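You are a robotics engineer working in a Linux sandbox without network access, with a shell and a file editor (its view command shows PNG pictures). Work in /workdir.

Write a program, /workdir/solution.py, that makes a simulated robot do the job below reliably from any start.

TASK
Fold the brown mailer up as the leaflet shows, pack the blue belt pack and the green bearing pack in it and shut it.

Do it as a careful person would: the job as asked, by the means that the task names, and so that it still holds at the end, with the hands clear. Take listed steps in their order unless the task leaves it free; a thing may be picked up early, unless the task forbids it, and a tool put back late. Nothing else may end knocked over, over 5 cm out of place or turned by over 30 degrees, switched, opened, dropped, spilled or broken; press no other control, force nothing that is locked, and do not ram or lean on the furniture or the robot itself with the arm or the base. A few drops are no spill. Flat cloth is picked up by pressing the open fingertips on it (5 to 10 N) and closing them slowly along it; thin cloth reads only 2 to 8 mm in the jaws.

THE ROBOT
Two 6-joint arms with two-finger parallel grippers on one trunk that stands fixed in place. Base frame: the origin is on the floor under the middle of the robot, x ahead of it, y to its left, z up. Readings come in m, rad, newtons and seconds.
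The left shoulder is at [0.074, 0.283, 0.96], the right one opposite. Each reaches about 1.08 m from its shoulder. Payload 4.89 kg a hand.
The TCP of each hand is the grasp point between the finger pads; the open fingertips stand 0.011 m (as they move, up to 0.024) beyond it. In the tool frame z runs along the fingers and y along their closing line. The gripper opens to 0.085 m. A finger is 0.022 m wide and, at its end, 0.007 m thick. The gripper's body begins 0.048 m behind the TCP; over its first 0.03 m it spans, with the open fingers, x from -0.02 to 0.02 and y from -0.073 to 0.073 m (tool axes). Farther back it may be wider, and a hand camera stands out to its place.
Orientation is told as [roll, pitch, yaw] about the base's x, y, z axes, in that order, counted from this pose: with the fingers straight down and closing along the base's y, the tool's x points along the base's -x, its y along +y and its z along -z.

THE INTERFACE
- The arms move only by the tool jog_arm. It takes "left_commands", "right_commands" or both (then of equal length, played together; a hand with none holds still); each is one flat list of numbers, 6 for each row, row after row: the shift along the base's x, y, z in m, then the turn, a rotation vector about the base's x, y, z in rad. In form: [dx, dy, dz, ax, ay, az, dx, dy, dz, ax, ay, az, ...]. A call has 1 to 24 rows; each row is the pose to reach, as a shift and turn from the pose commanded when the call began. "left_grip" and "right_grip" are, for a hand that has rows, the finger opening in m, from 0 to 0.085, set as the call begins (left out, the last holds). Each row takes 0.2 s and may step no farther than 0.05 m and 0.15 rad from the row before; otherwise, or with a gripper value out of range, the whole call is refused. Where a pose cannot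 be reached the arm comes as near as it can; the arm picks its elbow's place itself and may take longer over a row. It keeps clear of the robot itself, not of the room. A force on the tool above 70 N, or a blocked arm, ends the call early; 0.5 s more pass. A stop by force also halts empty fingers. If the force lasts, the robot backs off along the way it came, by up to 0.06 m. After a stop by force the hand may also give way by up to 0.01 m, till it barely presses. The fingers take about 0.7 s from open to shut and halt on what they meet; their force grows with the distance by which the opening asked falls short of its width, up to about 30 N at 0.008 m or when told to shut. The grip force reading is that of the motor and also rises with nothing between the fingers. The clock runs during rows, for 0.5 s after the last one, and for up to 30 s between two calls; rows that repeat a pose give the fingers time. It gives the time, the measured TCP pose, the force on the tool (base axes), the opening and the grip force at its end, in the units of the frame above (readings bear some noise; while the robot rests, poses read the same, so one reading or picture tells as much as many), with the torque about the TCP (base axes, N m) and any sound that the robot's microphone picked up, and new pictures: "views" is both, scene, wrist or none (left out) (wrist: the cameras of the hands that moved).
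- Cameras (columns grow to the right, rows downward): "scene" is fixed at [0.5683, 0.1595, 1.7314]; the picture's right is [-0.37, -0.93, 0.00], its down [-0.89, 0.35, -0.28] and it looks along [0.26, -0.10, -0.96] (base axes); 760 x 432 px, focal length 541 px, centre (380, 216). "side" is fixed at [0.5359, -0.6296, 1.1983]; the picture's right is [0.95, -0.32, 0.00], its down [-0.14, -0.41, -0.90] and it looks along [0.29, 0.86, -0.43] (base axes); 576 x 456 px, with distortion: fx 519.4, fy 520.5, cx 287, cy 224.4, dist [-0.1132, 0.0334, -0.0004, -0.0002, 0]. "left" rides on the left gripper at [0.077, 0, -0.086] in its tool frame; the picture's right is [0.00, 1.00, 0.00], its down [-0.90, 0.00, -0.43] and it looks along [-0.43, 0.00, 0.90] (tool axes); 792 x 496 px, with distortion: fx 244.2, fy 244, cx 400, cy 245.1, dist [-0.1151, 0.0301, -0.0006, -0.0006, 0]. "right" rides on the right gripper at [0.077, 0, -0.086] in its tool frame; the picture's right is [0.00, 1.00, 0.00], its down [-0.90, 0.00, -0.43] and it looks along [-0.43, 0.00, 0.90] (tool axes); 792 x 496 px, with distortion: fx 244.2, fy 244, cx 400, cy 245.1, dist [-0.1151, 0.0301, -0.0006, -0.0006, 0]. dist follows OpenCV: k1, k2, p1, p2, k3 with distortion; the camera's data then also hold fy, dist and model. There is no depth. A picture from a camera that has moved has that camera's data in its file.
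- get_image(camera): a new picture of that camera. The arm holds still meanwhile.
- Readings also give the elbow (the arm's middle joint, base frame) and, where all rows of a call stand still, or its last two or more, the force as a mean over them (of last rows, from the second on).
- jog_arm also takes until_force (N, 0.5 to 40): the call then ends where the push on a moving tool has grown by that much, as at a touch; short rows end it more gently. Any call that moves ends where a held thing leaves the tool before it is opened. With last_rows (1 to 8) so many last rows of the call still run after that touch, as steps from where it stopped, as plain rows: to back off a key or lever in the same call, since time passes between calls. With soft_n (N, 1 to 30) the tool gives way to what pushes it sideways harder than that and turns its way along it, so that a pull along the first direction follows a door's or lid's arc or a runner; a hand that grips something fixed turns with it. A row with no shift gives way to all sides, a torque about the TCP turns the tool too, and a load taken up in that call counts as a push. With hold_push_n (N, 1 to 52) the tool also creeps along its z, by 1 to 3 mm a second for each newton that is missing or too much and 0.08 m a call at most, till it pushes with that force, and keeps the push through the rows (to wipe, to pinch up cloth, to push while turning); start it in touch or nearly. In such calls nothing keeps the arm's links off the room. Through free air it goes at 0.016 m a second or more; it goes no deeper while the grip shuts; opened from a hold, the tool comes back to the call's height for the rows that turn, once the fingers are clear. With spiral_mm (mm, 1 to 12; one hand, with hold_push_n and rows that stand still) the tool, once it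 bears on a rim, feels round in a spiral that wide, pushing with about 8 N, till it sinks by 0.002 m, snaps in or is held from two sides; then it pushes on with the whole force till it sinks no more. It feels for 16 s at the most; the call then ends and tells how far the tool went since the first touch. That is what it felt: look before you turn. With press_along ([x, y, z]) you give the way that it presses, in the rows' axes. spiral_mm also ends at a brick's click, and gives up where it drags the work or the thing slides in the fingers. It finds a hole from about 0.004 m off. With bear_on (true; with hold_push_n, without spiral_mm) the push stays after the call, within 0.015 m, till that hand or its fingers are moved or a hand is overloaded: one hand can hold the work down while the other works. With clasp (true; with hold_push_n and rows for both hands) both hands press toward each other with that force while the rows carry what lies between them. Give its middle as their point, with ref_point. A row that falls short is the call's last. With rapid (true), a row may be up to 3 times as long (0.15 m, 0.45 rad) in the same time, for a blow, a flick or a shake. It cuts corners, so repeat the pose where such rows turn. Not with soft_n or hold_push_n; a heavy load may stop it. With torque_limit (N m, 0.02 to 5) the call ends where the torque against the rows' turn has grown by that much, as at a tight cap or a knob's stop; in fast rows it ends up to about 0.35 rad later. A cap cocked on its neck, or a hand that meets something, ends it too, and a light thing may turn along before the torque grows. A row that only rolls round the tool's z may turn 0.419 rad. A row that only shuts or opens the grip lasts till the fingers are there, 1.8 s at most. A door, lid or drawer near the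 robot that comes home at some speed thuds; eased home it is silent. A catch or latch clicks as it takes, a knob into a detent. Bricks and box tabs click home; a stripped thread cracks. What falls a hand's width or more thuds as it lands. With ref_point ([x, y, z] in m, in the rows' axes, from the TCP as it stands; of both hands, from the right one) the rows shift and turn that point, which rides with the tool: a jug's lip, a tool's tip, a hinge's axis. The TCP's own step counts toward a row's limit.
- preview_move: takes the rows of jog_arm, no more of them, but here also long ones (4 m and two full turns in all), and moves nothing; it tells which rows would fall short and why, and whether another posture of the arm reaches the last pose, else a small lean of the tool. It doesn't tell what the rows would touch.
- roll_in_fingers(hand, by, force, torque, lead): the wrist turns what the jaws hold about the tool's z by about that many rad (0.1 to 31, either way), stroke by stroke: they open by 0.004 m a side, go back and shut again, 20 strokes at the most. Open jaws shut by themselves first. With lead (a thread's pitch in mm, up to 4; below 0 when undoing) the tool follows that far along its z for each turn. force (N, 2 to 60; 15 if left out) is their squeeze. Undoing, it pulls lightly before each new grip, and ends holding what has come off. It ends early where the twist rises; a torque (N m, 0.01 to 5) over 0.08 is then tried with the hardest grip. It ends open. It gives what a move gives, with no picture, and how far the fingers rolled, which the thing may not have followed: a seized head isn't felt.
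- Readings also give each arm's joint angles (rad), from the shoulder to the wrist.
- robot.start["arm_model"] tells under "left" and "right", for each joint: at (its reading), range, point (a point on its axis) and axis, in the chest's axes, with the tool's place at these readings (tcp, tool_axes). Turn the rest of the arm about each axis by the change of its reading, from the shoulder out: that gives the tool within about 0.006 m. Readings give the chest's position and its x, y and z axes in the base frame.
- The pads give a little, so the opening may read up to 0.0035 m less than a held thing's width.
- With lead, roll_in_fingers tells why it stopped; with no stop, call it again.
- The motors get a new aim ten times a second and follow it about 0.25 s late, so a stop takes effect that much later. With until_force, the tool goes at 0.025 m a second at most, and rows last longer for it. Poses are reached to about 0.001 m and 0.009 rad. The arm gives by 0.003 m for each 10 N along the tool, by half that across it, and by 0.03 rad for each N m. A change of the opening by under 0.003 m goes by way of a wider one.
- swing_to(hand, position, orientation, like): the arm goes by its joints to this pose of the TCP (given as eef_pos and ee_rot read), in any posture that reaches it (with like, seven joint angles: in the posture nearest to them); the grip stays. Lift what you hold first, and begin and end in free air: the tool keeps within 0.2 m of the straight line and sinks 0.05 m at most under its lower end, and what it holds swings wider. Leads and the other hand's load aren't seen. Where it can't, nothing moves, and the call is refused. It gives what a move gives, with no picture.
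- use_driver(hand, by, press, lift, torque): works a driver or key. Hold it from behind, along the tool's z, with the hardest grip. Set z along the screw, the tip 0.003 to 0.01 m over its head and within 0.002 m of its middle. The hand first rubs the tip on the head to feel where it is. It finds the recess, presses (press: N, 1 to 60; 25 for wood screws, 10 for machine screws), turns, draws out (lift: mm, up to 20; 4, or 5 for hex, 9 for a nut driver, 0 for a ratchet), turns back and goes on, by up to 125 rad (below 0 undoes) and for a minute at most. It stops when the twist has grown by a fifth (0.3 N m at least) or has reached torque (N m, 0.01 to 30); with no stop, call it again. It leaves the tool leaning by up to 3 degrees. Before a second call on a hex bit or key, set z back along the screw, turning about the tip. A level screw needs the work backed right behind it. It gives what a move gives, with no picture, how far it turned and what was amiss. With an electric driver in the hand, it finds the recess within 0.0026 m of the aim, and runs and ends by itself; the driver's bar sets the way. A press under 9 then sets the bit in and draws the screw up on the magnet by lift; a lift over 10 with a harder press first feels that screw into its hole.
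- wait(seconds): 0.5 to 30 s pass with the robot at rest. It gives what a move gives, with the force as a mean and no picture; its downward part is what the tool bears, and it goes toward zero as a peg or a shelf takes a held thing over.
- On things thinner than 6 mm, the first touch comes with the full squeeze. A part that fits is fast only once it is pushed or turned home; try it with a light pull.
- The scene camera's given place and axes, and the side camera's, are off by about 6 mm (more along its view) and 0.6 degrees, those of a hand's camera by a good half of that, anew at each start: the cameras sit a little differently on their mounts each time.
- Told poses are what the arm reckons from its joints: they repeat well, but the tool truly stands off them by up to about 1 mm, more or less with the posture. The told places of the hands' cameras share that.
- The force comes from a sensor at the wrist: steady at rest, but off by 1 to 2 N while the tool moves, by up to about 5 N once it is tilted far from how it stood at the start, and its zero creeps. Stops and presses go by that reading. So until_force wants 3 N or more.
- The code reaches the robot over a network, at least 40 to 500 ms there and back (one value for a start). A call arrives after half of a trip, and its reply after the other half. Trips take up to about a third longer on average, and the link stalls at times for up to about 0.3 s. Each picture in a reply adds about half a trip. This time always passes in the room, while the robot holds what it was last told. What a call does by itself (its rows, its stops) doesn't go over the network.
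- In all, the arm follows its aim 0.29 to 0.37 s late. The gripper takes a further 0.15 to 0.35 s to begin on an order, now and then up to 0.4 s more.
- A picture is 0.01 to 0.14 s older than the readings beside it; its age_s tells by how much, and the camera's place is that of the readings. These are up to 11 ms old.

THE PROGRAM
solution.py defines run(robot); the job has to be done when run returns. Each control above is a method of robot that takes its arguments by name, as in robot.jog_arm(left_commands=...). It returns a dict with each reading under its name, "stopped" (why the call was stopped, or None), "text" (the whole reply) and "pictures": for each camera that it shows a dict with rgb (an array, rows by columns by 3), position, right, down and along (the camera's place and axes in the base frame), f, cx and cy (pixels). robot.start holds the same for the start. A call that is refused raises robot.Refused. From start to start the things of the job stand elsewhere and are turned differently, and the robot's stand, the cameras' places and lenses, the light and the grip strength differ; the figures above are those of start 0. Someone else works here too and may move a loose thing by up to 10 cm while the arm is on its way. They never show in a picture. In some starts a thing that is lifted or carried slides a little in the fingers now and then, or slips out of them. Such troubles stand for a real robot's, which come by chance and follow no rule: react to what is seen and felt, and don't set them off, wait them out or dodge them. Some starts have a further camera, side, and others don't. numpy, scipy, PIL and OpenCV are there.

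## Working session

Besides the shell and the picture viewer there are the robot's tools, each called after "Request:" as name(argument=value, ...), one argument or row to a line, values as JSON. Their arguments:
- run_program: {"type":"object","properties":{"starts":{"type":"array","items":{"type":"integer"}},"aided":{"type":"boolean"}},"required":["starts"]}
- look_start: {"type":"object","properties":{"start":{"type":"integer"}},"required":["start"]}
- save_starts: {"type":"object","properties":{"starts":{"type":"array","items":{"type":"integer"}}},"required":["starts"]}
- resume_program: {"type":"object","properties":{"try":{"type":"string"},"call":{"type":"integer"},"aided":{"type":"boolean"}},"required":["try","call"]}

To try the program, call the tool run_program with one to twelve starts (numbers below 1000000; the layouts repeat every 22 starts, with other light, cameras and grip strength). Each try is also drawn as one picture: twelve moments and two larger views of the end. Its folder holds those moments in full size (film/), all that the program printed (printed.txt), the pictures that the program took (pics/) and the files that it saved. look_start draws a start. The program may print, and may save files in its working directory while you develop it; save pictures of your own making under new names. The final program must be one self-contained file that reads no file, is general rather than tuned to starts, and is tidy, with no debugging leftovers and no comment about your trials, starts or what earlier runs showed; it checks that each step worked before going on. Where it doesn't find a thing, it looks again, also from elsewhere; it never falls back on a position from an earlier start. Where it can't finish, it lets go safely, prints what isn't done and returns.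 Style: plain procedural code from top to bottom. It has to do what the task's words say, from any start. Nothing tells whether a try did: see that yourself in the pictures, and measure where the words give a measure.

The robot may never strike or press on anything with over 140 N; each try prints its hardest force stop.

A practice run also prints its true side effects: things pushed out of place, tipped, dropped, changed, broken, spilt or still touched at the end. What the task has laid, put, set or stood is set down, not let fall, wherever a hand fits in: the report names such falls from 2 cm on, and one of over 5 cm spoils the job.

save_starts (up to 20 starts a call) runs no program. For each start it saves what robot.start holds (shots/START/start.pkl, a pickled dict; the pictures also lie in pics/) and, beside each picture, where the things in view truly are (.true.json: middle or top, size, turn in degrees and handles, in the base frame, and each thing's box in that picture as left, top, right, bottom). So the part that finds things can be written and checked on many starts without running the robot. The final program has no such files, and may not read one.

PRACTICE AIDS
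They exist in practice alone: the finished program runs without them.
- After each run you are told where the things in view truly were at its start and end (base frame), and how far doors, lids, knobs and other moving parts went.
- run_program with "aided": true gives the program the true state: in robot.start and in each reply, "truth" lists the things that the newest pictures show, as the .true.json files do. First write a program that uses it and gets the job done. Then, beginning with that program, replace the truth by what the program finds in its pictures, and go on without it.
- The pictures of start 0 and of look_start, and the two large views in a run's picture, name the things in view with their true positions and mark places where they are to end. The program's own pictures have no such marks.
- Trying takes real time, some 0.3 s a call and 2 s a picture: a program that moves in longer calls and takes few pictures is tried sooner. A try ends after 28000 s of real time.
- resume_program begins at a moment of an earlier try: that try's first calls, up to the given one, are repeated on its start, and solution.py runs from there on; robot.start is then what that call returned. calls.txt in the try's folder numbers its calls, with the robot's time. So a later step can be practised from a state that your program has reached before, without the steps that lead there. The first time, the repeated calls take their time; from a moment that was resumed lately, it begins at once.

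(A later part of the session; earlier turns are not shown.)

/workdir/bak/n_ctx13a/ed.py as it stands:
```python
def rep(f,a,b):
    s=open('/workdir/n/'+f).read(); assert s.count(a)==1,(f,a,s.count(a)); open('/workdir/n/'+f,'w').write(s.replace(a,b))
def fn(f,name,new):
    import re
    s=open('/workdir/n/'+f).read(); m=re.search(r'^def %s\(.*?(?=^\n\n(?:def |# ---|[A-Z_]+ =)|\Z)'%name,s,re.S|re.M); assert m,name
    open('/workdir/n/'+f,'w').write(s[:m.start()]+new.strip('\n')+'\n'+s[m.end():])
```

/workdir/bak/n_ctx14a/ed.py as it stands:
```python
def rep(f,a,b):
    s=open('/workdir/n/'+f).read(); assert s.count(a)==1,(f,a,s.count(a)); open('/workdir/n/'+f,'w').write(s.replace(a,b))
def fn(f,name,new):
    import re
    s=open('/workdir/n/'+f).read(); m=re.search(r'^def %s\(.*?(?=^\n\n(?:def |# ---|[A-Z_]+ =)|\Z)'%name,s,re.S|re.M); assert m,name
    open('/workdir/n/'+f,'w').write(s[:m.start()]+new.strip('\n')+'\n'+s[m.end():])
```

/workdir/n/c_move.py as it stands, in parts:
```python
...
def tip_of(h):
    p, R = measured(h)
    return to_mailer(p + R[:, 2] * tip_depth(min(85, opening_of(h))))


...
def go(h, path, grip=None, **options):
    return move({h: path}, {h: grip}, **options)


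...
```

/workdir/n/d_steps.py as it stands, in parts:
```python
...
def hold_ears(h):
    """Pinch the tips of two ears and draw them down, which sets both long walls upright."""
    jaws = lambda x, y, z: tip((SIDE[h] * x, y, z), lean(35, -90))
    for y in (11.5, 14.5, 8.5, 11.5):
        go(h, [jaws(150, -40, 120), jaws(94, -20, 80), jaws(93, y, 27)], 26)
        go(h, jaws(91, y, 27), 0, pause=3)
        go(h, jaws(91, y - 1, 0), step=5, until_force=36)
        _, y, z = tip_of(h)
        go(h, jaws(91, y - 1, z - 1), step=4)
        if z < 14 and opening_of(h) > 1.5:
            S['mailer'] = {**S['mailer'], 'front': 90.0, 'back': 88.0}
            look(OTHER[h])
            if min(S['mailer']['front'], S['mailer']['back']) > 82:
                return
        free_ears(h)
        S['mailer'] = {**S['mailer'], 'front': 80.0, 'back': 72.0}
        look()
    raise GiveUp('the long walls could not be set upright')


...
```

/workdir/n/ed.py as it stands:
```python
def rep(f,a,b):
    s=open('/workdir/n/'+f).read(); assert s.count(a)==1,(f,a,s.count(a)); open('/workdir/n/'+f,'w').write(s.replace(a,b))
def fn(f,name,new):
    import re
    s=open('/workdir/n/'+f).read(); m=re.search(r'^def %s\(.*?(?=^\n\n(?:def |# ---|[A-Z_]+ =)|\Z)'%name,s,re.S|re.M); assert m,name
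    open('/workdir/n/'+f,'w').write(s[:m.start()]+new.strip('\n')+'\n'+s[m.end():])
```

```bash
cd /workdir; for f in runs/04[37]*/log.txt runs/05[056]*/log.txt; do a=$(grep -B1 "== prepare_sides" $f | head -1 | grep -o "off.*" | cut -c1-60); b=$(grep "LOOK.*hold_ears" $f | tail -1 | grep -o "off.*" | cut -c1-60); g=$(grep " hold_ears [LR]" $f | sed -n 2p | grep -o "w[0-9./]*"); [ -n "$b" ] && echo "$(dirname $f | cut -c6-) $g | $a | $b"; done | sed 's/ l[ow]=[^|]*//g'; sed -n '/^def roll_side/,/^def /p' n/d_steps.py; sed -n '/the mailer.s shape/,/^def /p' solution.py
```

```text
043_start0 w3.2 | off(-1.2 -1.3 -0.2 t0) front=68 back=63| off(-1.3 0.3 0.3 t0) front=86 back=91
043_start1 w3.1 | off(0.5 -0.5 -0.6 t0) front=66 back=64| off(0.3 0.7 0.2 t0) front=90 back=89
043_start10 w3.2 | off(-0.7 0.2 -0.4 t0) front=68 back=66| off(-1.1 0.7 0.4 t0) front=87 back=91
043_start14 w3.2 | off(-0.6 0.8 0.0 t0) front=67 back=66| off(-0.7 2.0 0.3 t0) front=84(87) back=91
043_start15 w3.2 | off(-1.3 -0.4 -1.1 t0) front=67 back=66| off(-0.1 2.5 0.2 t0) front=83(88) back=91
043_start16 w3.2 | off(0.6 0.9 -0.1 t0) front=67 back=69 lbe=80(83)| off(0.7 1.6 0.3 t1) front=83(87) back=92
043_start17 w3.2 | off(1.6 -0.9 -0.9 t0) front=66(63) back=70 lbe=80(83)| off(0.4 2.1 0.3 t0) front=86 back=92
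043_start2 w3.3 | off(-1.0 -2.5 -0.4 t0) front=68 back=60 lbe=80(83)| off(1.4 2.4 0.9 t0) front=81(87) back=88
043_start20 w3.2 | off(-0.1 0.7 0.3 t0) front=67(70) back=64| off(2.6 2.3 0.4 t0) front=82(87) back=91
043_start21 w3.2 | off(-0.2 -0.6 -0.7 t0) front=66 back=67| off(1.2 6.2 1.7 t0) front=80(88) back=92
043_start6 w3.2 | off(0.5 -0.3 -0.4 t0) front=67 back=68| off(-0.9 1.9 0.5 t0) front=91 back=91
047_start23 w3.2/28 | off(1.2 -0.1 -0.5 t0) front=67 back=66| off(0.3 0.6 0.1 t0) front=83(87) back=92
047_start25 w3.1/27 | off(0.5 -0.1 -0.3 t0) front=69 back=63 lbe=79(83)| off(1.6 0.7 0.2 t0) front=83(88) back=90
047_start26 w3.2/18 | off(-0.6 -0.1 -0.6 t0) front=66 back=67| off(-0.4 6.2 1.5 t0) front=80(88) back=92
047_start27 w3.2/22 | off(0.3 -0.8 -0.0 t0) front=68 back=68| off(0.2 -0.2 -0.1 t0) front=85 back=92
047_start29 w3.2/16 | off(0.8 -2.1 -0.2 t0) front=68 back=62| off(2.0 0.4 0.2 t0) front=84(86) back=90
047_start30 w3.1/26 | off(0.8 2.6 0.4 t0) front=66(69) back=66| off(0.2 0.1 0.2 t0) front=86 back=91
047_start32 w3.2/32 | off(-0.8 -0.7 -0.3 t0) front=68 back=64| off(-0.7 1.5 0.5 t0) front=83(86) back=91
047_start33 w3.1/39 | off(-0.1 -1.1 0.1 t0) front=69 back=62| off(-0.2 -1.7 0.2 t1) front=82(85) back=92
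047_start35 w3.0/36 | off(0.9 -1.8 0.1 t0) front=70 back=65| off(-0.0 -2.3 0.3 t1) front=85(90) back=91
047_start39 w3.2/28 | off(-1.0 -1.7 -0.3 t0) front=69 back=64| off(-0.5 -1.3 -0.1 t0) front=85(89) back=91
047_start40 w3.2/34 | off(-1.9 -2.9 -0.8 t0) front=69 back=64| off(1.3 2.7 1.0 t0) front=81(88) back=92
047_start41 w3.1/29 | off(0.9 -1.9 -0.5 t0) front=70 back=67| off(0.2 -0.7 0.1 t0) front=84 back=92
050_start34 w3.2/21 | off(-0.6 0.9 0.1 t0)| off(0.2 3.6 1.5 t0) front=79(90) back=87
050_start9 w3.2/22 | off(-0.6 -0.7 0.0 t0)| off(-0.8 0.6 0.6 t0) front=81(86) back=86(83)
055_start137 w3.3/39 | off(-0.2 -0.6 -0.3 t0)| off(0.4 -0.2 -0.1 t0) front=84(88) back=92
055_start141 w3.2/17 | off(-0.1 1.3 -0.0 t0)| off(-0.4 1.8 0.5 t0) front=80(89) back=88(85)
055_start144 w3.3/18 | off(-0.0 -1.3 -0.1 t0)| off(-1.5 -2.0 0.3 t0) front=84 back=87
056_start137 w3.3/39 | off(0.1 -1.0 -0.2 t0)| off(0.4 -0.7 0.0 t0) front=86 back=90
def roll_side(h, ear_hand=None):
    S['clicks'] = 0
    wrap_side(h)
    latch_side(h, ear_hand)
    square = ('outer', 'top', 'inner', 'front ear', 'back ear')
    S['mailer'] = {**S['mailer'], **{f'{h} {name}': 90.0 for name in square}, 'front': 88.0, 'back': 86.0}


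def release_roll(h):
# ---------------------------------------------------------------- the mailer's shape

def rectangle(x0, x1, y0, y1):
```

```bash
cd /workdir; cat > /tmp/e2.py <<'EOF'
exec(open('/workdir/n/ed.py').read())
rep('d_steps.py', """        go(h, jaws(91, y - 1, 0), step=5, until_force=36)
        _, y, z = tip_of(h)
""", """        for depth in (0, -3, -6):    # the ears have to slide in the jaws, and may stick half way
            go(h, jaws(91, y - 1, depth), step=5, until_force=36)
            if tip_of(h)[2] < 14:
                break
        _, y, z = tip_of(h)
""")
EOF
python3 /tmp/e2.py; ./mk resume=061_start149:prepare_sides
```

```text
UNDEFINED _AID in jog_arm
UNDEFINED _AID in _look
resume 061_start149 call 81
```

Request:
resume_program(
  try="061_start149",
  call=81,
  aided=true,
)

```text
start 149: the program ran to its end; ended at 481 s after 153 calls; force stops 0; side effects: none; picture: runs/064_start149/film.png
truly, at the start (base frame, m): brown mailer middle [0.767, 0.057, 0.741], turned -119.0 degrees; blue belt pack middle [0.936, 0.29, 0.748], turned 0.0 degrees; brown mailer inside top [0.77, 0.055, 0.743], turned -119.0 degrees; green bearing pack middle [0.927, -0.266, 0.748], turned 49.0 degrees; brown mailer right inner wall middle [0.675, -0.106, 0.741], turned to 0.0 degrees (shut 90.0, open 0.0); brown mailer right wall top middle [0.691, -0.078, 0.741], turned to 0.0 degrees (shut 90.0, open 0.0); brown mailer right outer wall middle [0.706, -0.05, 0.741], turned to -0.0 degrees (shut 90.0, open 0.0); brown mailer right front ear middle [0.637, -0.002, 0.741], turned to -0.0 degrees (shut 90.0, open 0.0); brown mailer left front ear middle [0.749, 0.198, 0.741], turned to -0.0 degrees (shut 90.0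, open 0.0); brown mailer right back ear middle [0.784, -0.085, 0.741], turned to 0.0 degrees (shut 90.0, open 0.0); brown mailer front wall middle [0.692, 0.099, 0.741], turned to 0.0 degrees (shut 90.0, open 0.0); green cloth middle [0.738, -0.449, 0.755], its own corners [[0.784, -0.405, 0.741], [0.672, -0.436, 0.741], [0.655, -0.507, 0.741], [0.863, -0.476, 0.741]], 30% lying open
truly, at the end (base frame, m): brown mailer middle [0.667, 0.077, 0.741], turned -89.0 degrees; blue belt pack middle [0.691, 0.079, 0.751], turned 91.0 degrees; green bearing pack middle [0.641, 0.077, 0.751], turned 91.0 degrees; brown mailer left wall top middle [0.665, 0.168, 0.8], turned to 87.4 degrees (shut 90.0, open 0.0); brown mailer right wall top middle [0.668, -0.013, 0.8], turned to 88.3 degrees (shut 90.0, open 0.0); brown mailer left outer wall middle [0.665, 0.171, 0.771], turned to 89.5 degrees (shut 90.0, open 0.0); brown mailer right outer wall middle [0.668, -0.016, 0.771], turned to 89.5 degrees (shut 90.0, open 0.0); brown mailer left lid wing middle [0.666, 0.16, 0.776], turned to 89.5 degrees (shut 90.0, open 0.0); brown mailer left inner wall middle [0.665, 0.164, 0.771], turned to 91.9 degrees (shut 90.0, open 0.0); brown mailer right lid wing middle [0.668, -0.005, 0.776], turned to 89.3 degrees (shut 90.0, open 0.0); brown mailer left back ear middle [0.696, 0.168, 0.769], turned to 89.5 degrees (shut 90.0, open 0.0); brown mailer left front ear middle [0.631, 0.167, 0.772], turned to 89.4 degrees (shut 90.0, open 0.0); brown mailer right front ear middle [0.634, -0.013, 0.772], turned to 89.4 degrees (shut 90.0, open 0.0); brown mailer right inner wall middle [0.668, -0.009, 0.771], turned to 91.0 degrees (shut 90.0, open 0.0); brown mailer right back ear middle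 [0.699, -0.012, 0.769], turned to 89.5 degrees (shut 90.0, open 0.0); brown mailer lid middle [0.667, 0.077, 0.797], turned to 91.0 degrees (shut 90.0, open 0.0)
truly, parts that move: brown mailer right inner wall turns from 90 (shut) to 0 (open) degrees: 0 at the start, 0 to 108.7 on the way, 91 at the end; brown mailer right wall top turns from 90 (shut) to 0 (open) degrees: 0 at the start, 0 to 90.1 on the way, 88.3 at the end; brown mailer right outer wall turns from 90 (shut) to 0 (open) degrees: -0 at the start, -0.6 to 90.4 on the way, 89.5 at the end; brown mailer right front ear turns from 90 (shut) to 0 (open) degrees: -0 at the start, -0 to 90.3 on the way, 89.4 at the end; brown mailer left front ear turns from 90 (shut) to 0 (open) degrees: -0 at the start, -0 to 94.3 on the way, 89.4 at the end; brown mailer right back ear turns from 90 (shut) to 0 (open) degrees: 0 at the start, 0 to 90.1 on the way, 89.5 at the end; brown mailer front wall turns from 90 (shut) to 0 (open) degrees: 0 at the start, 0 to 84.3 on the way, 84.2 at the end; brown mailer left inner wall turns from 90 (shut) to 0 (open) degrees: 1.3 at the start, 1.1 to 119.6 on the way, 91.9 at the end
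The mailer is folded, packed and shut.
```

```bash
cd /workdir; cut -c1-170 runs/064_start149/log.txt | head -60
```

```text
== prepare_sides call 81 edge -100.6 26.8 0.5
#82 182s hold_ears R(92.6 11.6 27.0) F(-2 2 1) w26.0/0 
#83 184s hold_ears R(90.8 11.8 26.5) F(-2 3 0) w3.1/36 
#84 186s hold_ears R(90.1 10.5 8.7) F(-1 -2 17) w3.1/36 
#85 187s hold_ears R(90.6 10.4 9.1) F(-2 3 3) w3.1/36 
   LOOK #86 hold_ears ok=1 a=0.85 (639 95 -90.9) off(-0.2 4.7 1.4 t0) front=81(87) back=91 lw=50 rfe=90(83) rw=52
#87 192s lean_lid_back L(-31.3 137.3 52.2) F(0 -0 3) w0.0/30 
#88 197s lean_lid_back L(-199.9 0.7 134.9) F(-1 -0 0) w0.0/33 
   LOOK #89 prepare_sides ok=1 a=0.74 (639 95 -91.5) off(0.2 4.5 1.0 t0) front=80(87) back=91(85) lid=-56(-50) lw=50 rfe=89(83) rw=52
== roll_left call 89 edge -100.7 30.3 -1.0
#90 201s wrap_side L(-177.9 -3.8 54.5) F(-1 -1 -1) w30.1/0 
#91 204s wrap_side L(-82.4 -3.3 47.2) F(-2 -0 2) w59.2/1 
#92 206s wrap_side L(-74.3 -4.0 42.7) F(-1 -2 1) w59.2/0 
#93 207s wrap_side L(-73.8 -3.8 42.0) F(0 -0 1) w55.2/1 
#94 208s wrap_side L(-76.2 -3.8 37.8) F(-0 -1 3) w55.2/1 
#95 210s wrap_side L(-75.6 -3.8 35.7) F(-1 -0 3) w45.6/1 
#96 211s wrap_side L(-76.1 -4.0 27.0) F(-0 0 2) w45.6/1 
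#97 212s wrap_side L(-76.0 -4.1 26.3) F(0 -1 2) w42.8/1 
#98 213s wrap_side L(-78.7 -4.2 17.9) F(1 -0 2) w42.8/1 
#99 215s wrap_side L(-78.4 -4.0 15.8) F(1 -1 1) w35.3/1 
#100 216s wrap_side L(-84.0 -3.9 14.5) F(1 -1 3) w35.3/1 
#101 218s wrap_side L(-83.7 -4.0 13.2) F(2 -1 0) w23.2/2 
#102 220s wrap_side L(-89.5 -3.1 14.5) F(0 0 -0) w9.6/41 
#103 221s latch_side L(-88.7 -3.5 14.9) F(2 0 -1) w13.6/2 
#104 223s latch_side L(-88.8 33.5 34.5) F(3 -2 0) w13.3/1 
#105 225s latch_side L(-89.4 34.1 23.7) F(1 -1 1) w13.3/1 TOUCH
#106 227s latch_side L(-89.4 34.0 23.9) F(-0 0 1) w9.3/6 
#107 229s pres/latch_side L(-89.8 34.5 23.1) F(-1 0 24) w9.3/6 
#108 231s latch_side R(91.0 8.9 9.0) F(-2 2 0) w23.9/0 
#109 233s pres/latch_side L(-89.2 33.4 19.4) F(2 1 48) w9.6/7 heard: click, click
#110 236s pres/latch_side L(-89.4 33.1 19.9) F(0 -2 8) w9.6/41 
#111 239s free_ears R(199.9 0.5 135.8) F(-0 -0 -0) w23.9/0 
   LOOK #112 roll_left ok=1 a=0.79 (644 94 -92.0) off(-1.4 2.0 -0.0 t1) front=84(88) back=84 lid=-54(-52) lt=84(90) li=96(90) lw=50 rw=52(55)
== roll_right call 112 edge -99.2 34.8 -1.5
#113 243s lift R(187.3 -45.9 -23.7) F(-2 3 -1) w0.0/33 
#114 246s lift R(118.8 -39.1 94.5) F(-1 4 -0) w0.0/33 
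#115 250s lift R(220.1 -19.4 135.9) F(-1 1 0) w0.0/33 
   LOOK #116 lift_side ok=1 a=0.86 (647 95 -91.8) off(0.6 0.1 0.3 t1) front=84 back=84 lid=-54(-52) lt=84(90) li=96(90) lw=50 ro=37
#117 254s wrap_side R(177.4 -2.8 54.7) F(-2 3 -1) w30.1/0 
#118 257s wrap_side R(81.4 -3.0 46.7) F(-1 3 -0) w59.2/0 
#119 258s wrap_side R(74.2 -3.6 43.5) F(-0 3 1) w59.2/0 
#120 260s wrap_side R(73.9 -3.7 42.2) F(-1 2 -1) w56.7/2 
#121 262s wrap_side R(75.9 -3.6 38.4) F(-2 3 2) w56.4/1 
#122 263s wrap_side R(75.2 -3.5 36.6) F(0 2 0) w46.5/2 
#123 265s wrap_side R(74.8 -3.6 28.3) F(-2 1 0) w45.6/1 stopped in row 1 (right hand): the held thing left the tool; the commanded pose is now the measured one
#124 266s wrap_side R(75.9 -3.5 26.3) F(-1 2 2) w45.6/1 
#125 267s wrap_side R(75.8 -3.8 25.2) F(-2 1 1) w42.8/1 
#126 268s wrap_side R(78.2 -4.3 16.8) F(-3 1 0) w42.8/0 
#127 270s wrap_side R(78.8 -4.4 15.8) F(-1 3 -0) w35.3/2 
#128 271s wrap_side R(84.0 -4.2 13.9) F(-2 2 2) w34.7/1 
#129 272s wrap_side R(83.9 -4.0 12.2) F(-1 2 -0) w23.9/2 
#130 274s wrap_side R(90.6 -3.6 15.1) F(2 1 -0) w9.6/40 
#131 276s latch_side R(89.7 -4.0 14.8) F(-1 1 -0) w13.3/0 
#132 278s latch_side R(89.0 34.5 33.4) F(-2 3 0) w13.3/0 
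#133 280s latch_side R(89.0 34.1 21.0) F(-2 3 2) w13.3/0 heard: click, click | TOUCH
#134 282s latch_side R(90.4 34.4 21.4) F(0 3 3) w9.6/8 
#135 284s pres/latch_side R(89.9 34.9 20.0) F(2 3 24) w9.6/7 
#136 286s pres/latch_side R(89.8 34.8 18.6) F(1 3 44) w9.6/8 
#137 288s pres/latch_side R(90.0 33.9 19.5) F(-1 4 10) w9.6/41 
#138 291s pres/roll_right L(-89.8 25.9 18.6) F(-1 -1 49) w9.6/7 
```

```bash
cd /workdir; ./mk final; awk 'length>120' solution.py | wc -l; cp solution.py bak/final_c.py; diff bak/final_b.py solution.py
```

```text
0
1051c1051,1054
<         go(h, jaws(91, y - 1, 0), step=5, until_force=36)
---
>         for depth in (0, -3, -6):    # the ears have to slide in the jaws, and may stick half way
>             go(h, jaws(91, y - 1, depth), step=5, until_force=36)
>             if tip_of(h)[2] < 14:
>                 break
```

Request:
run_program(
  starts=[160,161,162,163,164,165,166,167,168,169,170,171],
)

```text
start 160: the program ran to its end; ended at 518 s after 249 calls; force stops 0; side effects: none; picture: runs/065_start160/film.png
truly, at the start (base frame, m): brown mailer middle [0.778, 0.12, 0.741], turned -123.0 degrees; blue belt pack middle [0.935, 0.309, 0.748], turned -29.0 degrees; brown mailer inside top [0.781, 0.118, 0.743], turned -123.0 degrees; green bearing pack middle [0.941, -0.15, 0.748], turned 115.0 degrees; brown mailer front wall middle [0.706, 0.166, 0.741], turned to 0.0 degrees (shut 90.0, open 0.0); brown mailer right front ear middle [0.645, 0.069, 0.741], turned to -0.0 degrees (shut 90.0, open 0.0); brown mailer left front ear middle [0.769, 0.262, 0.741], turned to -0.0 degrees (shut 90.0, open 0.0); brown mailer right outer wall middle [0.712, 0.017, 0.741], turned to -0.0 degrees (shut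 90.0, open 0.0); brown mailer left outer wall middle [0.844, 0.223, 0.741], turned to -0.0 degrees (shut 90.0, open 0.0); brown mailer right wall top middle [0.694, -0.01, 0.741], turned to 0.0 degrees (shut 90.0, open 0.0)
truly, at the end (base frame, m): brown mailer middle [0.677, 0.079, 0.741], turned -89.0 degrees; blue belt pack middle [0.704, 0.08, 0.751], turned -89.0 degrees; brown mailer inside top [0.681, 0.079, 0.743], turned -89.0 degrees; green bearing pack middle [0.657, 0.077, 0.751], turned 92.0 degrees; brown mailer left wall top middle [0.675, 0.169, 0.799], turned to 91.5 degrees (shut 90.0, open 0.0); brown mailer right wall top middle [0.68, -0.012, 0.799], turned to 92.3 degrees (shut 90.0, open 0.0); brown mailer left outer wall middle [0.675, 0.172, 0.771], turned to 89.5 degrees (shut 90.0, open 0.0); brown mailer right outer wall middle [0.68, -0.015, 0.771], turned to 89.5 degrees (shut 90.0, open 0.0); brown mailer left lid wing middle [0.676, 0.16, 0.776], turned to 90.4 degrees (shut 90.0, open 0.0); brown mailer left inner wall middle [0.675, 0.165, 0.771], turned to 87.8 degrees (shut 90.0, open 0.0); brown mailer right lid wing middle [0.68, -0.004, 0.776], turned to 89.5 degrees (shut 90.0, open 0.0); brown mailer left front ear middle [0.641, 0.168, 0.771], turned to 89.5 degrees (shut 90.0, open 0.0); brown mailer right inner wall middle [0.679, -0.008, 0.771], turned to 87.0 degrees (shut 90.0, open 0.0); brown mailer left back ear middle [0.706, 0.169, 0.769], turned to 89.5 degrees (shut 90.0, open 0.0); brown mailer right front ear middle [0.646, -0.012, 0.771], turned to 89.5 degrees (shut 90.0, open 0.0); brown mailer right back ear middle [0.71, -0.011, 0.769], turned to 89.5 degrees (shut 90.0, open 0.0)
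truly, parts that move: brown mailer front wall turns from 90 (shut) to 0 (open) degrees: 0 at the start, -0.9 to 140.3 on the way, 85.3 at the end; brown mailer right front ear turns from 90 (shut) to 0 (open) degrees: -0 at the start, -13.9 to 154.9 on the way, 89.5 at the end; brown mailer left front ear turns from 90 (shut) to 0 (open) degrees: -0 at the start, -13.9 to 160.9 on the way, 89.5 at the end; brown mailer right outer wall turns from 90 (shut) to 0 (open) degrees: -0 at the start, -0 to 90.4 on the way, 89.5 at the end; brown mailer left outer wall turns from 90 (shut) to 0 (open) degrees: -0 at the start, -0 to 90.3 on the way, 89.5 at the end; brown mailer right wall top turns from 90 (shut) to 0 (open) degrees: 0 at the start, 0 to 97 on the way, 92.3 at the end; brown mailer right inner wall turns from 90 (shut) to 0 (open) degrees: 0 at the start, 0 to 110.3 on the way, 87 at the end; brown mailer right back ear turns from 90 (shut) to 0 (open) degrees: 0 at the start, -17.3 to 160.1 on the way, 89.5 at the end
The mailer is folded, packed and shut.

start 161: the program ran to its end; ended at 564 s after 235 calls; force stops 0; side effects: none; picture: runs/065_start161/film.png
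truly, at the start (base frame, m): brown mailer middle [0.751, 0.106, 0.741], turned -95.0 degrees; blue belt pack middle [0.933, 0.372, 0.748], turned -41.0 degrees; brown mailer inside top [0.755, 0.106, 0.743], turned -95.0 degrees; green bearing pack middle [0.914, -0.151, 0.748], turned 3.0 degrees; brown mailer left inner wall middle [0.767, 0.292, 0.741], turned to 0.0 degrees (shut 90.0, open 0.0); brown mailer left front ear middle [0.677, 0.228, 0.741], turned to -0.0 degrees (shut 90.0, open 0.0); brown mailer left wall top middle [0.764, 0.261, 0.741], turned to 0.0 degrees (shut 90.0, open 0.0); brown mailer left outer wall middle [0.761, 0.228, 0.741], turned to -0.0 degrees (shut 90.0, open 0.0); brown mailer left back ear middle [0.845, 0.213, 0.741], turned to 0.0 degrees (shut 90.0, open 0.0); brown mailer right front ear middle [0.657, -0.001, 0.741], turned to -0.0 degrees (shut 90.0, open 0.0); brown mailer right inner wall middle [0.735, -0.08, 0.741], turned to 0.0 degrees (shut 90.0, open 0.0); brown mailer front wall middle [0.666, 0.114, 0.741], turned to 0.0 degrees (shut 90.0, open 0.0); brown mailer right wall top middle [0.738, -0.048, 0.741], turned to 0.0 degrees (shut 90.0, open 0.0); brown mailer right outer wall middle [0.74, -0.016, 0.741], turned to -0.0 degrees (shut 90.0, open 0.0); green cloth middle [0.738, -0.399, 0.755], its own corners [[0.784, -0.355, 0.741], [0.672, -0.386, 0.741], [0.655, -0.457, 0.741], [0.863, -0.426, 0.741]], 30% lying open; brown mailer left lid wing middle [0.93, 0.194, 0.741], turned to 0.0 degrees (shut 90.0, open 0.0)
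truly, at the end (base frame, m): brown mailer middle [0.677, 0.116, 0.741], turned -90.0 degrees; blue belt pack middle [0.705, 0.117, 0.751], turned -91.0 degrees; brown mailer inside top [0.681, 0.116, 0.743], turned -90.0 degrees; green bearing pack middle [0.653, 0.116, 0.751], turned 90.0 degrees; brown mailer left wall top middle [0.678, 0.206, 0.799], turned to 91.1 degrees (shut 90.0, open 0.0); brown mailer right wall top middle [0.677, 0.026, 0.799], turned to 92.4 degrees (shut 90.0, open 0.0); brown mailer left outer wall middle [0.678, 0.21, 0.771], turned to 89.5 degrees (shut 90.0, open 0.0); brown mailer left lid wing middle [0.678, 0.198, 0.776], turned to 91.2 degrees (shut 90.0, open 0.0); brown mailer left inner wall middle [0.678, 0.202, 0.771], turned to 88.2 degrees (shut 90.0, open 0.0); brown mailer right outer wall middle [0.677, 0.022, 0.771], turned to 89.5 degrees (shut 90.0, open 0.0); brown mailer left back ear middle [0.709, 0.206, 0.769], turned to 89.5 degrees (shut 90.0, open 0.0); brown mailer left front ear middle [0.643, 0.206, 0.771], turned to 89.5 degrees (shut 90.0, open 0.0); brown mailer right lid wing middle [0.677, 0.034, 0.776], turned to 90.7 degrees (shut 90.0, open 0.0); brown mailer right front ear middle [0.643, 0.026, 0.771], turned to 89.5 degrees (shut 90.0, open 0.0); brown mailer right inner wall middle [0.677, 0.03, 0.771], turned to 86.9 degrees (shut 90.0, open 0.0); brown mailer right back ear middle [0.708, 0.026, 0.769], turned to 89.5 degrees (shut 90.0, open 0.0)
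truly, parts that move: brown mailer left inner wall turns from 90 (shut) to 0 (open) degrees: 0 at the start, 0 to 110.4 on the way, 88.2 at the end; brown mailer left front ear turns from 90 (shut) to 0 (open) degrees: -0 at the start, -17.8 to 162.1 on the way, 89.5 at the end; brown mailer left wall top turns from 90 (shut) to 0 (open) degrees: 0 at the start, 0 to 93.6 on the way, 91.1 at the end; brown mailer left outer wall turns from 90 (shut) to 0 (open) degrees: -0 at the start, -0 to 90.4 on the way, 89.5 at the end; brown mailer left back ear turns from 90 (shut) to 0 (open) degrees: 0 at the start, -18.9 to 157.6 on the way, 89.5 at the end; brown mailer right front ear turns from 90 (shut) to 0 (open) degrees: -0 at the start, -17.8 to 157.2 on the way, 89.5 at the end; brown mailer right inner wall turns from 90 (shut) to 0 (open) degrees: 0 at the start, 0 to 108.6 on the way, 86.9 at the end; brown mailer front wall turns from 90 (shut) to 0 (open) degrees: 0 at the start, -0.9 to 141.5 on the way, 84.9 at the end
The mailer is folded, packed and shut.

start 162: the program ran to its end; ended at 533 s after 247 calls; force stops 0; side effects: none; picture: runs/065_start162/film.png
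truly, at the start (base frame, m): brown mailer middle [0.727, 0.124, 0.741], turned -66.0 degrees; blue belt pack middle [0.843, 0.401, 0.748], turned 65.0 degrees; brown mailer inside top [0.731, 0.125, 0.743], turned -66.0 degrees; green bearing pack middle [0.976, 0.019, 0.748], turned -65.0 degrees; brown mailer right front ear middle [0.696, -0.015, 0.741], turned to -0.0 degrees (shut 90.0, open 0.0); brown mailer left inner wall middle [0.652, 0.295, 0.741], turned to 0.0 degrees (shut 90.0, open 0.0); brown mailer front wall middle [0.649, 0.09, 0.741], turned to 0.0 degrees (shut 90.0, open 0.0); brown mailer left wall top middle [0.665, 0.266, 0.741], turned to 0.0 degrees (shut 90.0, open 0.0); brown mailer left front ear middle [0.604, 0.195, 0.741], turned to -0.0 degrees (shut 90.0, open 0.0); brown mailer left outer wall middle [0.678, 0.236, 0.741], turned to -0.0 degrees (shut 90.0, open 0.0); brown mailer right outer wall middle [0.776, 0.011, 0.741], turned to -0.0 degrees (shut 90.0, open 0.0); brown mailer right wall top middle [0.789, -0.018, 0.741], turned to 0.0 degrees (shut 90.0, open 0.0); brown mailer right inner wall middle [0.802, -0.047, 0.741], turned to 0.0 degrees (shut 90.0, open 0.0); brown mailer left back ear middle [0.758, 0.263, 0.741], turned to 0.0 degrees (shut 90.0, open 0.0); brown mailer right back ear middle [0.85, 0.052, 0.741], turned to 0.0 degrees (shut 90.0, open 0.0); green cloth middle [0.738, -0.349, 0.755], its own corners [[0.784, -0.305, 0.741], [0.672, -0.336, 0.741], [0.655, -0.407, 0.741], [0.863, -0.376, 0.741]], 30% lying open
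truly, at the end (base frame, m): brown mailer middle [0.678, 0.165, 0.741], turned -87.0 degrees; blue belt pack middle [0.705, 0.168, 0.751], turned 93.0 degrees; brown mailer inside top [0.682, 0.165, 0.743], turned -87.0 degrees; green bearing pack middle [0.657, 0.162, 0.751], turned -87.0 degrees; brown mailer left wall top middle [0.673, 0.255, 0.799], turned to 91.1 degrees (shut 90.0, open 0.0); brown mailer right wall top middle [0.683, 0.075, 0.799], turned to 92.3 degrees (shut 90.0, open 0.0); brown mailer left outer wall middle [0.672, 0.258, 0.771], turned to 89.5 degrees (shut 90.0, open 0.0); brown mailer right outer wall middle [0.683, 0.071, 0.771], turned to 89.5 degrees (shut 90.0, open 0.0); brown mailer left lid wing middle [0.673, 0.247, 0.776], turned to 90.3 degrees (shut 90.0, open 0.0); brown mailer left inner wall middle [0.673, 0.251, 0.771], turned to 88.2 degrees (shut 90.0, open 0.0); brown mailer right lid wing middle [0.683, 0.083, 0.776], turned to 91.5 degrees (shut 90.0, open 0.0); brown mailer right inner wall middle [0.683, 0.078, 0.771], turned to 87.0 degrees (shut 90.0, open 0.0); brown mailer right front ear middle [0.649, 0.073, 0.771], turned to 89.5 degrees (shut 90.0, open 0.0); brown mailer left back ear middle [0.704, 0.256, 0.769], turned to 89.5 degrees (shut 90.0, open 0.0); brown mailer left front ear middle [0.639, 0.253, 0.771], turned to 89.5 degrees (shut 90.0, open 0.0); brown mailer right back ear middle [0.714, 0.077, 0.769], turned to 89.5 degrees (shut 90.0, open 0.0)
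truly, parts that move: brown mailer right front ear turns from 90 (shut) to 0 (open) degrees: -0 at the start, -18 to 156.6 on the way, 89.5 at the end; brown mailer left inner wall turns from 90 (shut) to 0 (open) degrees: 0 at the start, 0 to 110 on the way, 88.2 at the end; brown mailer front wall turns from 90 (shut) to 0 (open) degrees: 0 at the start, -0.9 to 142 on the way, 85.3 at the end; brown mailer left wall top turns from 90 (shut) to 0 (open) degrees: 0 at the start, 0 to 93.9 on the way, 91.1 at the end; brown mailer left front ear turns from 90 (shut) to 0 (open) degrees: -0 at the start, -18 to 161.5 on the way, 89.5 at the end; brown mailer left outer wall turns from 90 (shut) to 0 (open) degrees: -0 at the start, -0 to 90.4 on the way, 89.5 at the end; brown mailer right outer wall turns from 90 (shut) to 0 (open) degrees: -0 at the start, -0 to 90.4 on the way, 89.5 at the end; brown mailer right wall top turns from 90 (shut) to 0 (open) degrees: 0 at the start, 0 to 96.8 on the way, 92.3 at the end
The mailer is folded, packed and shut.

start 163: the program ran to its end; ended at 351 s after 153 calls; force stops 0; side effects: none; picture: runs/065_start163/film.png
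truly, at the start (base frame, m): brown mailer middle [0.621, 0.149, 0.741], turned 31.0 degrees; blue belt pack middle [0.287, 0.276, 0.748], turned -105.0 degrees; brown mailer inside top [0.619, 0.152, 0.743], turned 31.0 degrees; green bearing pack middle [0.871, 0.414, 0.748], turned -163.0 degrees; mailer leaflet middle [0.58, 0.52, 0.883], turned 0.0 degrees; brown mailer tuck flap middle [0.493, 0.363, 0.741], turned to -0.0 degrees (shut 90.0, open 0.0); brown mailer lid middle [0.534, 0.294, 0.741], turned to -0.0 degrees (shut 90.0, open 0.0); brown mailer right lid wing middle [0.622, 0.348, 0.741], turned to 0.0 degrees (shut 90.0, open 0.0); brown mailer left front ear middle [0.566, 0.018, 0.741], turned to -0.0 degrees (shut 90.0, open 0.0); brown mailer left outer wall middle [0.516, 0.086, 0.741], turned to -0.0 degrees (shut 90.0, open 0.0); brown mailer left wall top middle [0.488, 0.069, 0.741], turned to 0.0 degrees (shut 90.0, open 0.0); brown mailer left inner wall middle [0.461, 0.053, 0.741], turned to 0.0 degrees (shut 90.0, open 0.0); brown mailer left lid wing middle [0.445, 0.242, 0.741], turned to 0.0 degrees (shut 90.0, open 0.0); brown mailer front wall middle [0.665, 0.076, 0.741], turned to 0.0 degrees (shut 90.0, open 0.0); brown mailer back wall middle [0.577, 0.222, 0.741], turned to -0.0 degrees (shut 90.0, open 0.0); brown mailer right back ear middle [0.677, 0.28, 0.741], turned to 0.0 degrees (shut 90.0, open 0.0)
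truly, at the end (base frame, m): brown mailer middle [0.748, 0.109, 0.741], turned -30.0 degrees; blue belt pack middle [0.287, 0.276, 0.748], turned -105.0 degrees; brown mailer inside top [0.75, 0.113, 0.743], turned -30.0 degrees; green bearing pack middle [0.871, 0.414, 0.748], turned -163.0 degrees; brown mailer left inner wall middle [0.66, 0.159, 0.803], turned to 69.8 degrees (shut 90.0, open 0.0); brown mailer left wall top middle [0.636, 0.173, 0.791], turned to 39.0 degrees (shut 90.0, open 0.0); brown mailer left front ear middle [0.649, 0.122, 0.774], turned to 82.2 degrees (shut 90.0, open 0.0); brown mailer left outer wall middle [0.652, 0.164, 0.765], turned to 52.0 degrees (shut 90.0, open 0.0); brown mailer right front ear middle [0.808, 0.032, 0.774], turned to 89.0 degrees (shut 90.0, open 0.0); brown mailer left back ear middle [0.689, 0.195, 0.777], turned to 80.6 degrees (shut 90.0, open 0.0); brown mailer front wall middle [0.718, 0.055, 0.77], turned to 78.4 degrees (shut 90.0, open 0.0); brown mailer right back ear middle [0.852, 0.102, 0.777], turned to 82.3 degrees (shut 90.0, open 0.0); brown mailer right outer wall middle [0.855, 0.048, 0.742], turned to 0.7 degrees (shut 90.0, open 0.0); brown mailer left lid wing middle [0.727, 0.271, 0.822], turned to 39.2 degrees (shut 90.0, open 0.0); brown mailer right wall top middle [0.883, 0.033, 0.742], turned to 0.5 degrees (shut 90.0, open 0.0); brown mailer back wall middle [0.782, 0.169, 0.768], turned to 65.7 degrees (shut 90.0, open 0.0)
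truly, parts that move: brown mailer tuck flap turns from 90 (shut) to 0 (open) degrees: -0 at the start, -0 to -0 on the way, -0 at the end; brown mailer lid turns from 90 (shut) to 0 (open) degrees: -0 at the start, -101.1 to 7 on the way, -54.4 at the end; brown mailer right lid wing turns from 90 (shut) to 0 (open) degrees: 0 at the start, 0 to 82.9 on the way, 51.3 at the end; brown mailer left front ear turns from 90 (shut) to 0 (open) degrees: -0 at the start, -17.8 to 159 on the way, 82.2 at the end; brown mailer left outer wall turns from 90 (shut) to 0 (open) degrees: -0 at the start, -0 to 90.5 on the way, 52 at the end; brown mailer left wall top turns from 90 (shut) to 0 (open) degrees: 0 at the start, 0 to 75.1 on the way, 39 at the end; brown mailer left inner wall turns from 90 (shut) to 0 (open) degrees: 0 at the start, 0 to 121.6 on the way, 69.8 at the end; brown mailer left lid wing turns from 90 (shut) to 0 (open) degrees: 0 at the start, 0 to 74.9 on the way, 39.2 at the end
The mailer is not folded, packed or shut: the tabs of the left side did not click home.

start 164: the program ran to its end; ended at 542 s after 283 calls; force stops 0; side effects: none; picture: runs/065_start164/film.png
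truly, at the start (base frame, m): brown mailer middle [0.734, 0.095, 0.741], turned -89.0 degrees; blue belt pack middle [0.884, 0.346, 0.748], turned -12.0 degrees; brown mailer inside top [0.738, 0.095, 0.743], turned -89.0 degrees; green bearing pack middle [0.975, -0.191, 0.748], turned 111.0 degrees; brown mailer left front ear middle [0.648, 0.208, 0.741], turned to -0.0 degrees (shut 90.0, open 0.0); brown mailer left inner wall middle [0.731, 0.281, 0.741], turned to 0.0 degrees (shut 90.0, open 0.0); brown mailer left wall top middle [0.731, 0.25, 0.741], turned to 0.0 degrees (shut 90.0, open 0.0); brown mailer left outer wall middle [0.732, 0.217, 0.741], turned to -0.0 degrees (shut 90.0, open 0.0); brown mailer front wall middle [0.649, 0.093, 0.741], turned to 0.0 degrees (shut 90.0, open 0.0); brown mailer left back ear middle [0.816, 0.211, 0.741], turned to 0.0 degrees (shut 90.0, open 0.0); brown mailer right front ear middle [0.653, -0.022, 0.741], turned to -0.0 degrees (shut 90.0, open 0.0); brown mailer right inner wall middle [0.738, -0.092, 0.741], turned to 0.0 degrees (shut 90.0, open 0.0); brown mailer right wall top middle [0.737, -0.06, 0.741], turned to 0.0 degrees (shut 90.0, open 0.0); brown mailer right outer wall middle [0.737, -0.028, 0.741], turned to -0.0 degrees (shut 90.0, open 0.0); brown mailer back wall middle [0.82, 0.097, 0.741], turned to -0.0 degrees (shut 90.0, open 0.0)
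truly, at the end (base frame, m): brown mailer middle [0.678, 0.08, 0.741], turned -89.0 degrees; blue belt pack middle [0.705, 0.079, 0.751], turned -89.0 degrees; brown mailer inside top [0.682, 0.08, 0.743], turned -89.0 degrees; green bearing pack middle [0.646, 0.079, 0.751], turned 91.0 degrees; brown mailer right wall top middle [0.68, -0.01, 0.799], turned to 92.3 degrees (shut 90.0, open 0.0); brown mailer left wall top middle [0.676, 0.17, 0.799], turned to 92.2 degrees (shut 90.0, open 0.0); brown mailer right outer wall middle [0.68, -0.013, 0.771], turned to 89.5 degrees (shut 90.0, open 0.0); brown mailer left outer wall middle [0.676, 0.174, 0.771], turned to 89.5 degrees (shut 90.0, open 0.0); brown mailer right lid wing middle [0.68, -0.002, 0.776], turned to 89.2 degrees (shut 90.0, open 0.0); brown mailer left lid wing middle [0.676, 0.162, 0.776], turned to 89.5 degrees (shut 90.0, open 0.0); brown mailer right inner wall middle [0.68, -0.006, 0.771], turned to 87.0 degrees (shut 90.0, open 0.0); brown mailer left inner wall middle [0.676, 0.167, 0.771], turned to 87.1 degrees (shut 90.0, open 0.0); brown mailer right front ear middle [0.647, -0.011, 0.77], turned to 89.5 degrees (shut 90.0, open 0.0); brown mailer left front ear middle [0.643, 0.169, 0.77], turned to 89.5 degrees (shut 90.0, open 0.0); brown mailer right back ear middle [0.711, -0.009, 0.769], turned to 89.5 degrees (shut 90.0, open 0.0); brown mailer left back ear middle [0.707, 0.171, 0.769], turned to 89.5 degrees (shut 90.0, open 0.0)
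truly, parts that move: brown mailer left front ear turns from 90 (shut) to 0 (open) degrees: -0 at the start, -17.3 to 159.9 on the way, 89.5 at the end; brown mailer left inner wall turns from 90 (shut) to 0 (open) degrees: 0 at the start, 0 to 105.9 on the way, 87.1 at the end; brown mailer left wall top turns from 90 (shut) to 0 (open) degrees: 0 at the start, 0 to 99.4 on the way, 92.2 at the end; brown mailer left outer wall turns from 90 (shut) to 0 (open) degrees: -0 at the start, -0 to 90.4 on the way, 89.5 at the end; brown mailer front wall turns from 90 (shut) to 0 (open) degrees: 0 at the start, -0.8 to 141.4 on the way, 87.2 at the end; brown mailer left back ear turns from 90 (shut) to 0 (open) degrees: 0 at the start, -17.5 to 158.5 on the way, 89.5 at the end; brown mailer right front ear turns from 90 (shut) to 0 (open) degrees: -0 at the start, -17.3 to 157.1 on the way, 89.5 at the end; brown mailer right inner wall turns from 90 (shut) to 0 (open) degrees: 0 at the start, 0 to 108.7 on the way, 87 at the end
The mailer is folded, packed and shut.

start 165: the program ran to its end; ended at 493 s after 252 calls; force stops 0; side effects: none; picture: runs/065_start165/film.png
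truly, at the start (base frame, m): brown mailer middle [0.759, 0.139, 0.741], turned -90.0 degrees; blue belt pack middle [0.844, 0.421, 0.748], turned -76.0 degrees; brown mailer inside top [0.763, 0.139, 0.743], turned -90.0 degrees; green bearing pack middle [0.917, -0.093, 0.748], turned -117.0 degrees; brown mailer left front ear middle [0.675, 0.254, 0.741], turned to -0.0 degrees (shut 90.0, open 0.0); brown mailer right inner wall middle [0.759, -0.048, 0.741], turned to 0.0 degrees (shut 90.0, open 0.0); brown mailer right front ear middle [0.675, 0.024, 0.741], turned to -0.0 degrees (shut 90.0, open 0.0); brown mailer right wall top middle [0.759, -0.016, 0.741], turned to 0.0 degrees (shut 90.0, open 0.0); brown mailer left inner wall middle [0.759, 0.326, 0.741], turned to 0.0 degrees (shut 90.0, open 0.0); brown mailer left wall top middle [0.759, 0.294, 0.741], turned to 0.0 degrees (shut 90.0, open 0.0); brown mailer right outer wall middle [0.759, 0.016, 0.741], turned to -0.0 degrees (shut 90.0, open 0.0); green cloth middle [0.738, -0.349, 0.755], its own corners [[0.784, -0.305, 0.741], [0.672, -0.336, 0.741], [0.655, -0.407, 0.741], [0.863, -0.376, 0.741]], 30% lying open; brown mailer front wall middle [0.674, 0.139, 0.741], turned to 0.0 degrees (shut 90.0, open 0.0); brown mailer left outer wall middle [0.759, 0.261, 0.741], turned to -0.0 degrees (shut 90.0, open 0.0); purple dusting nozzle middle [0.902, -0.255, 0.779], turned -90.0 degrees; brown mailer right back ear middle [0.843, 0.024, 0.741], turned to 0.0 degrees (shut 90.0, open 0.0)
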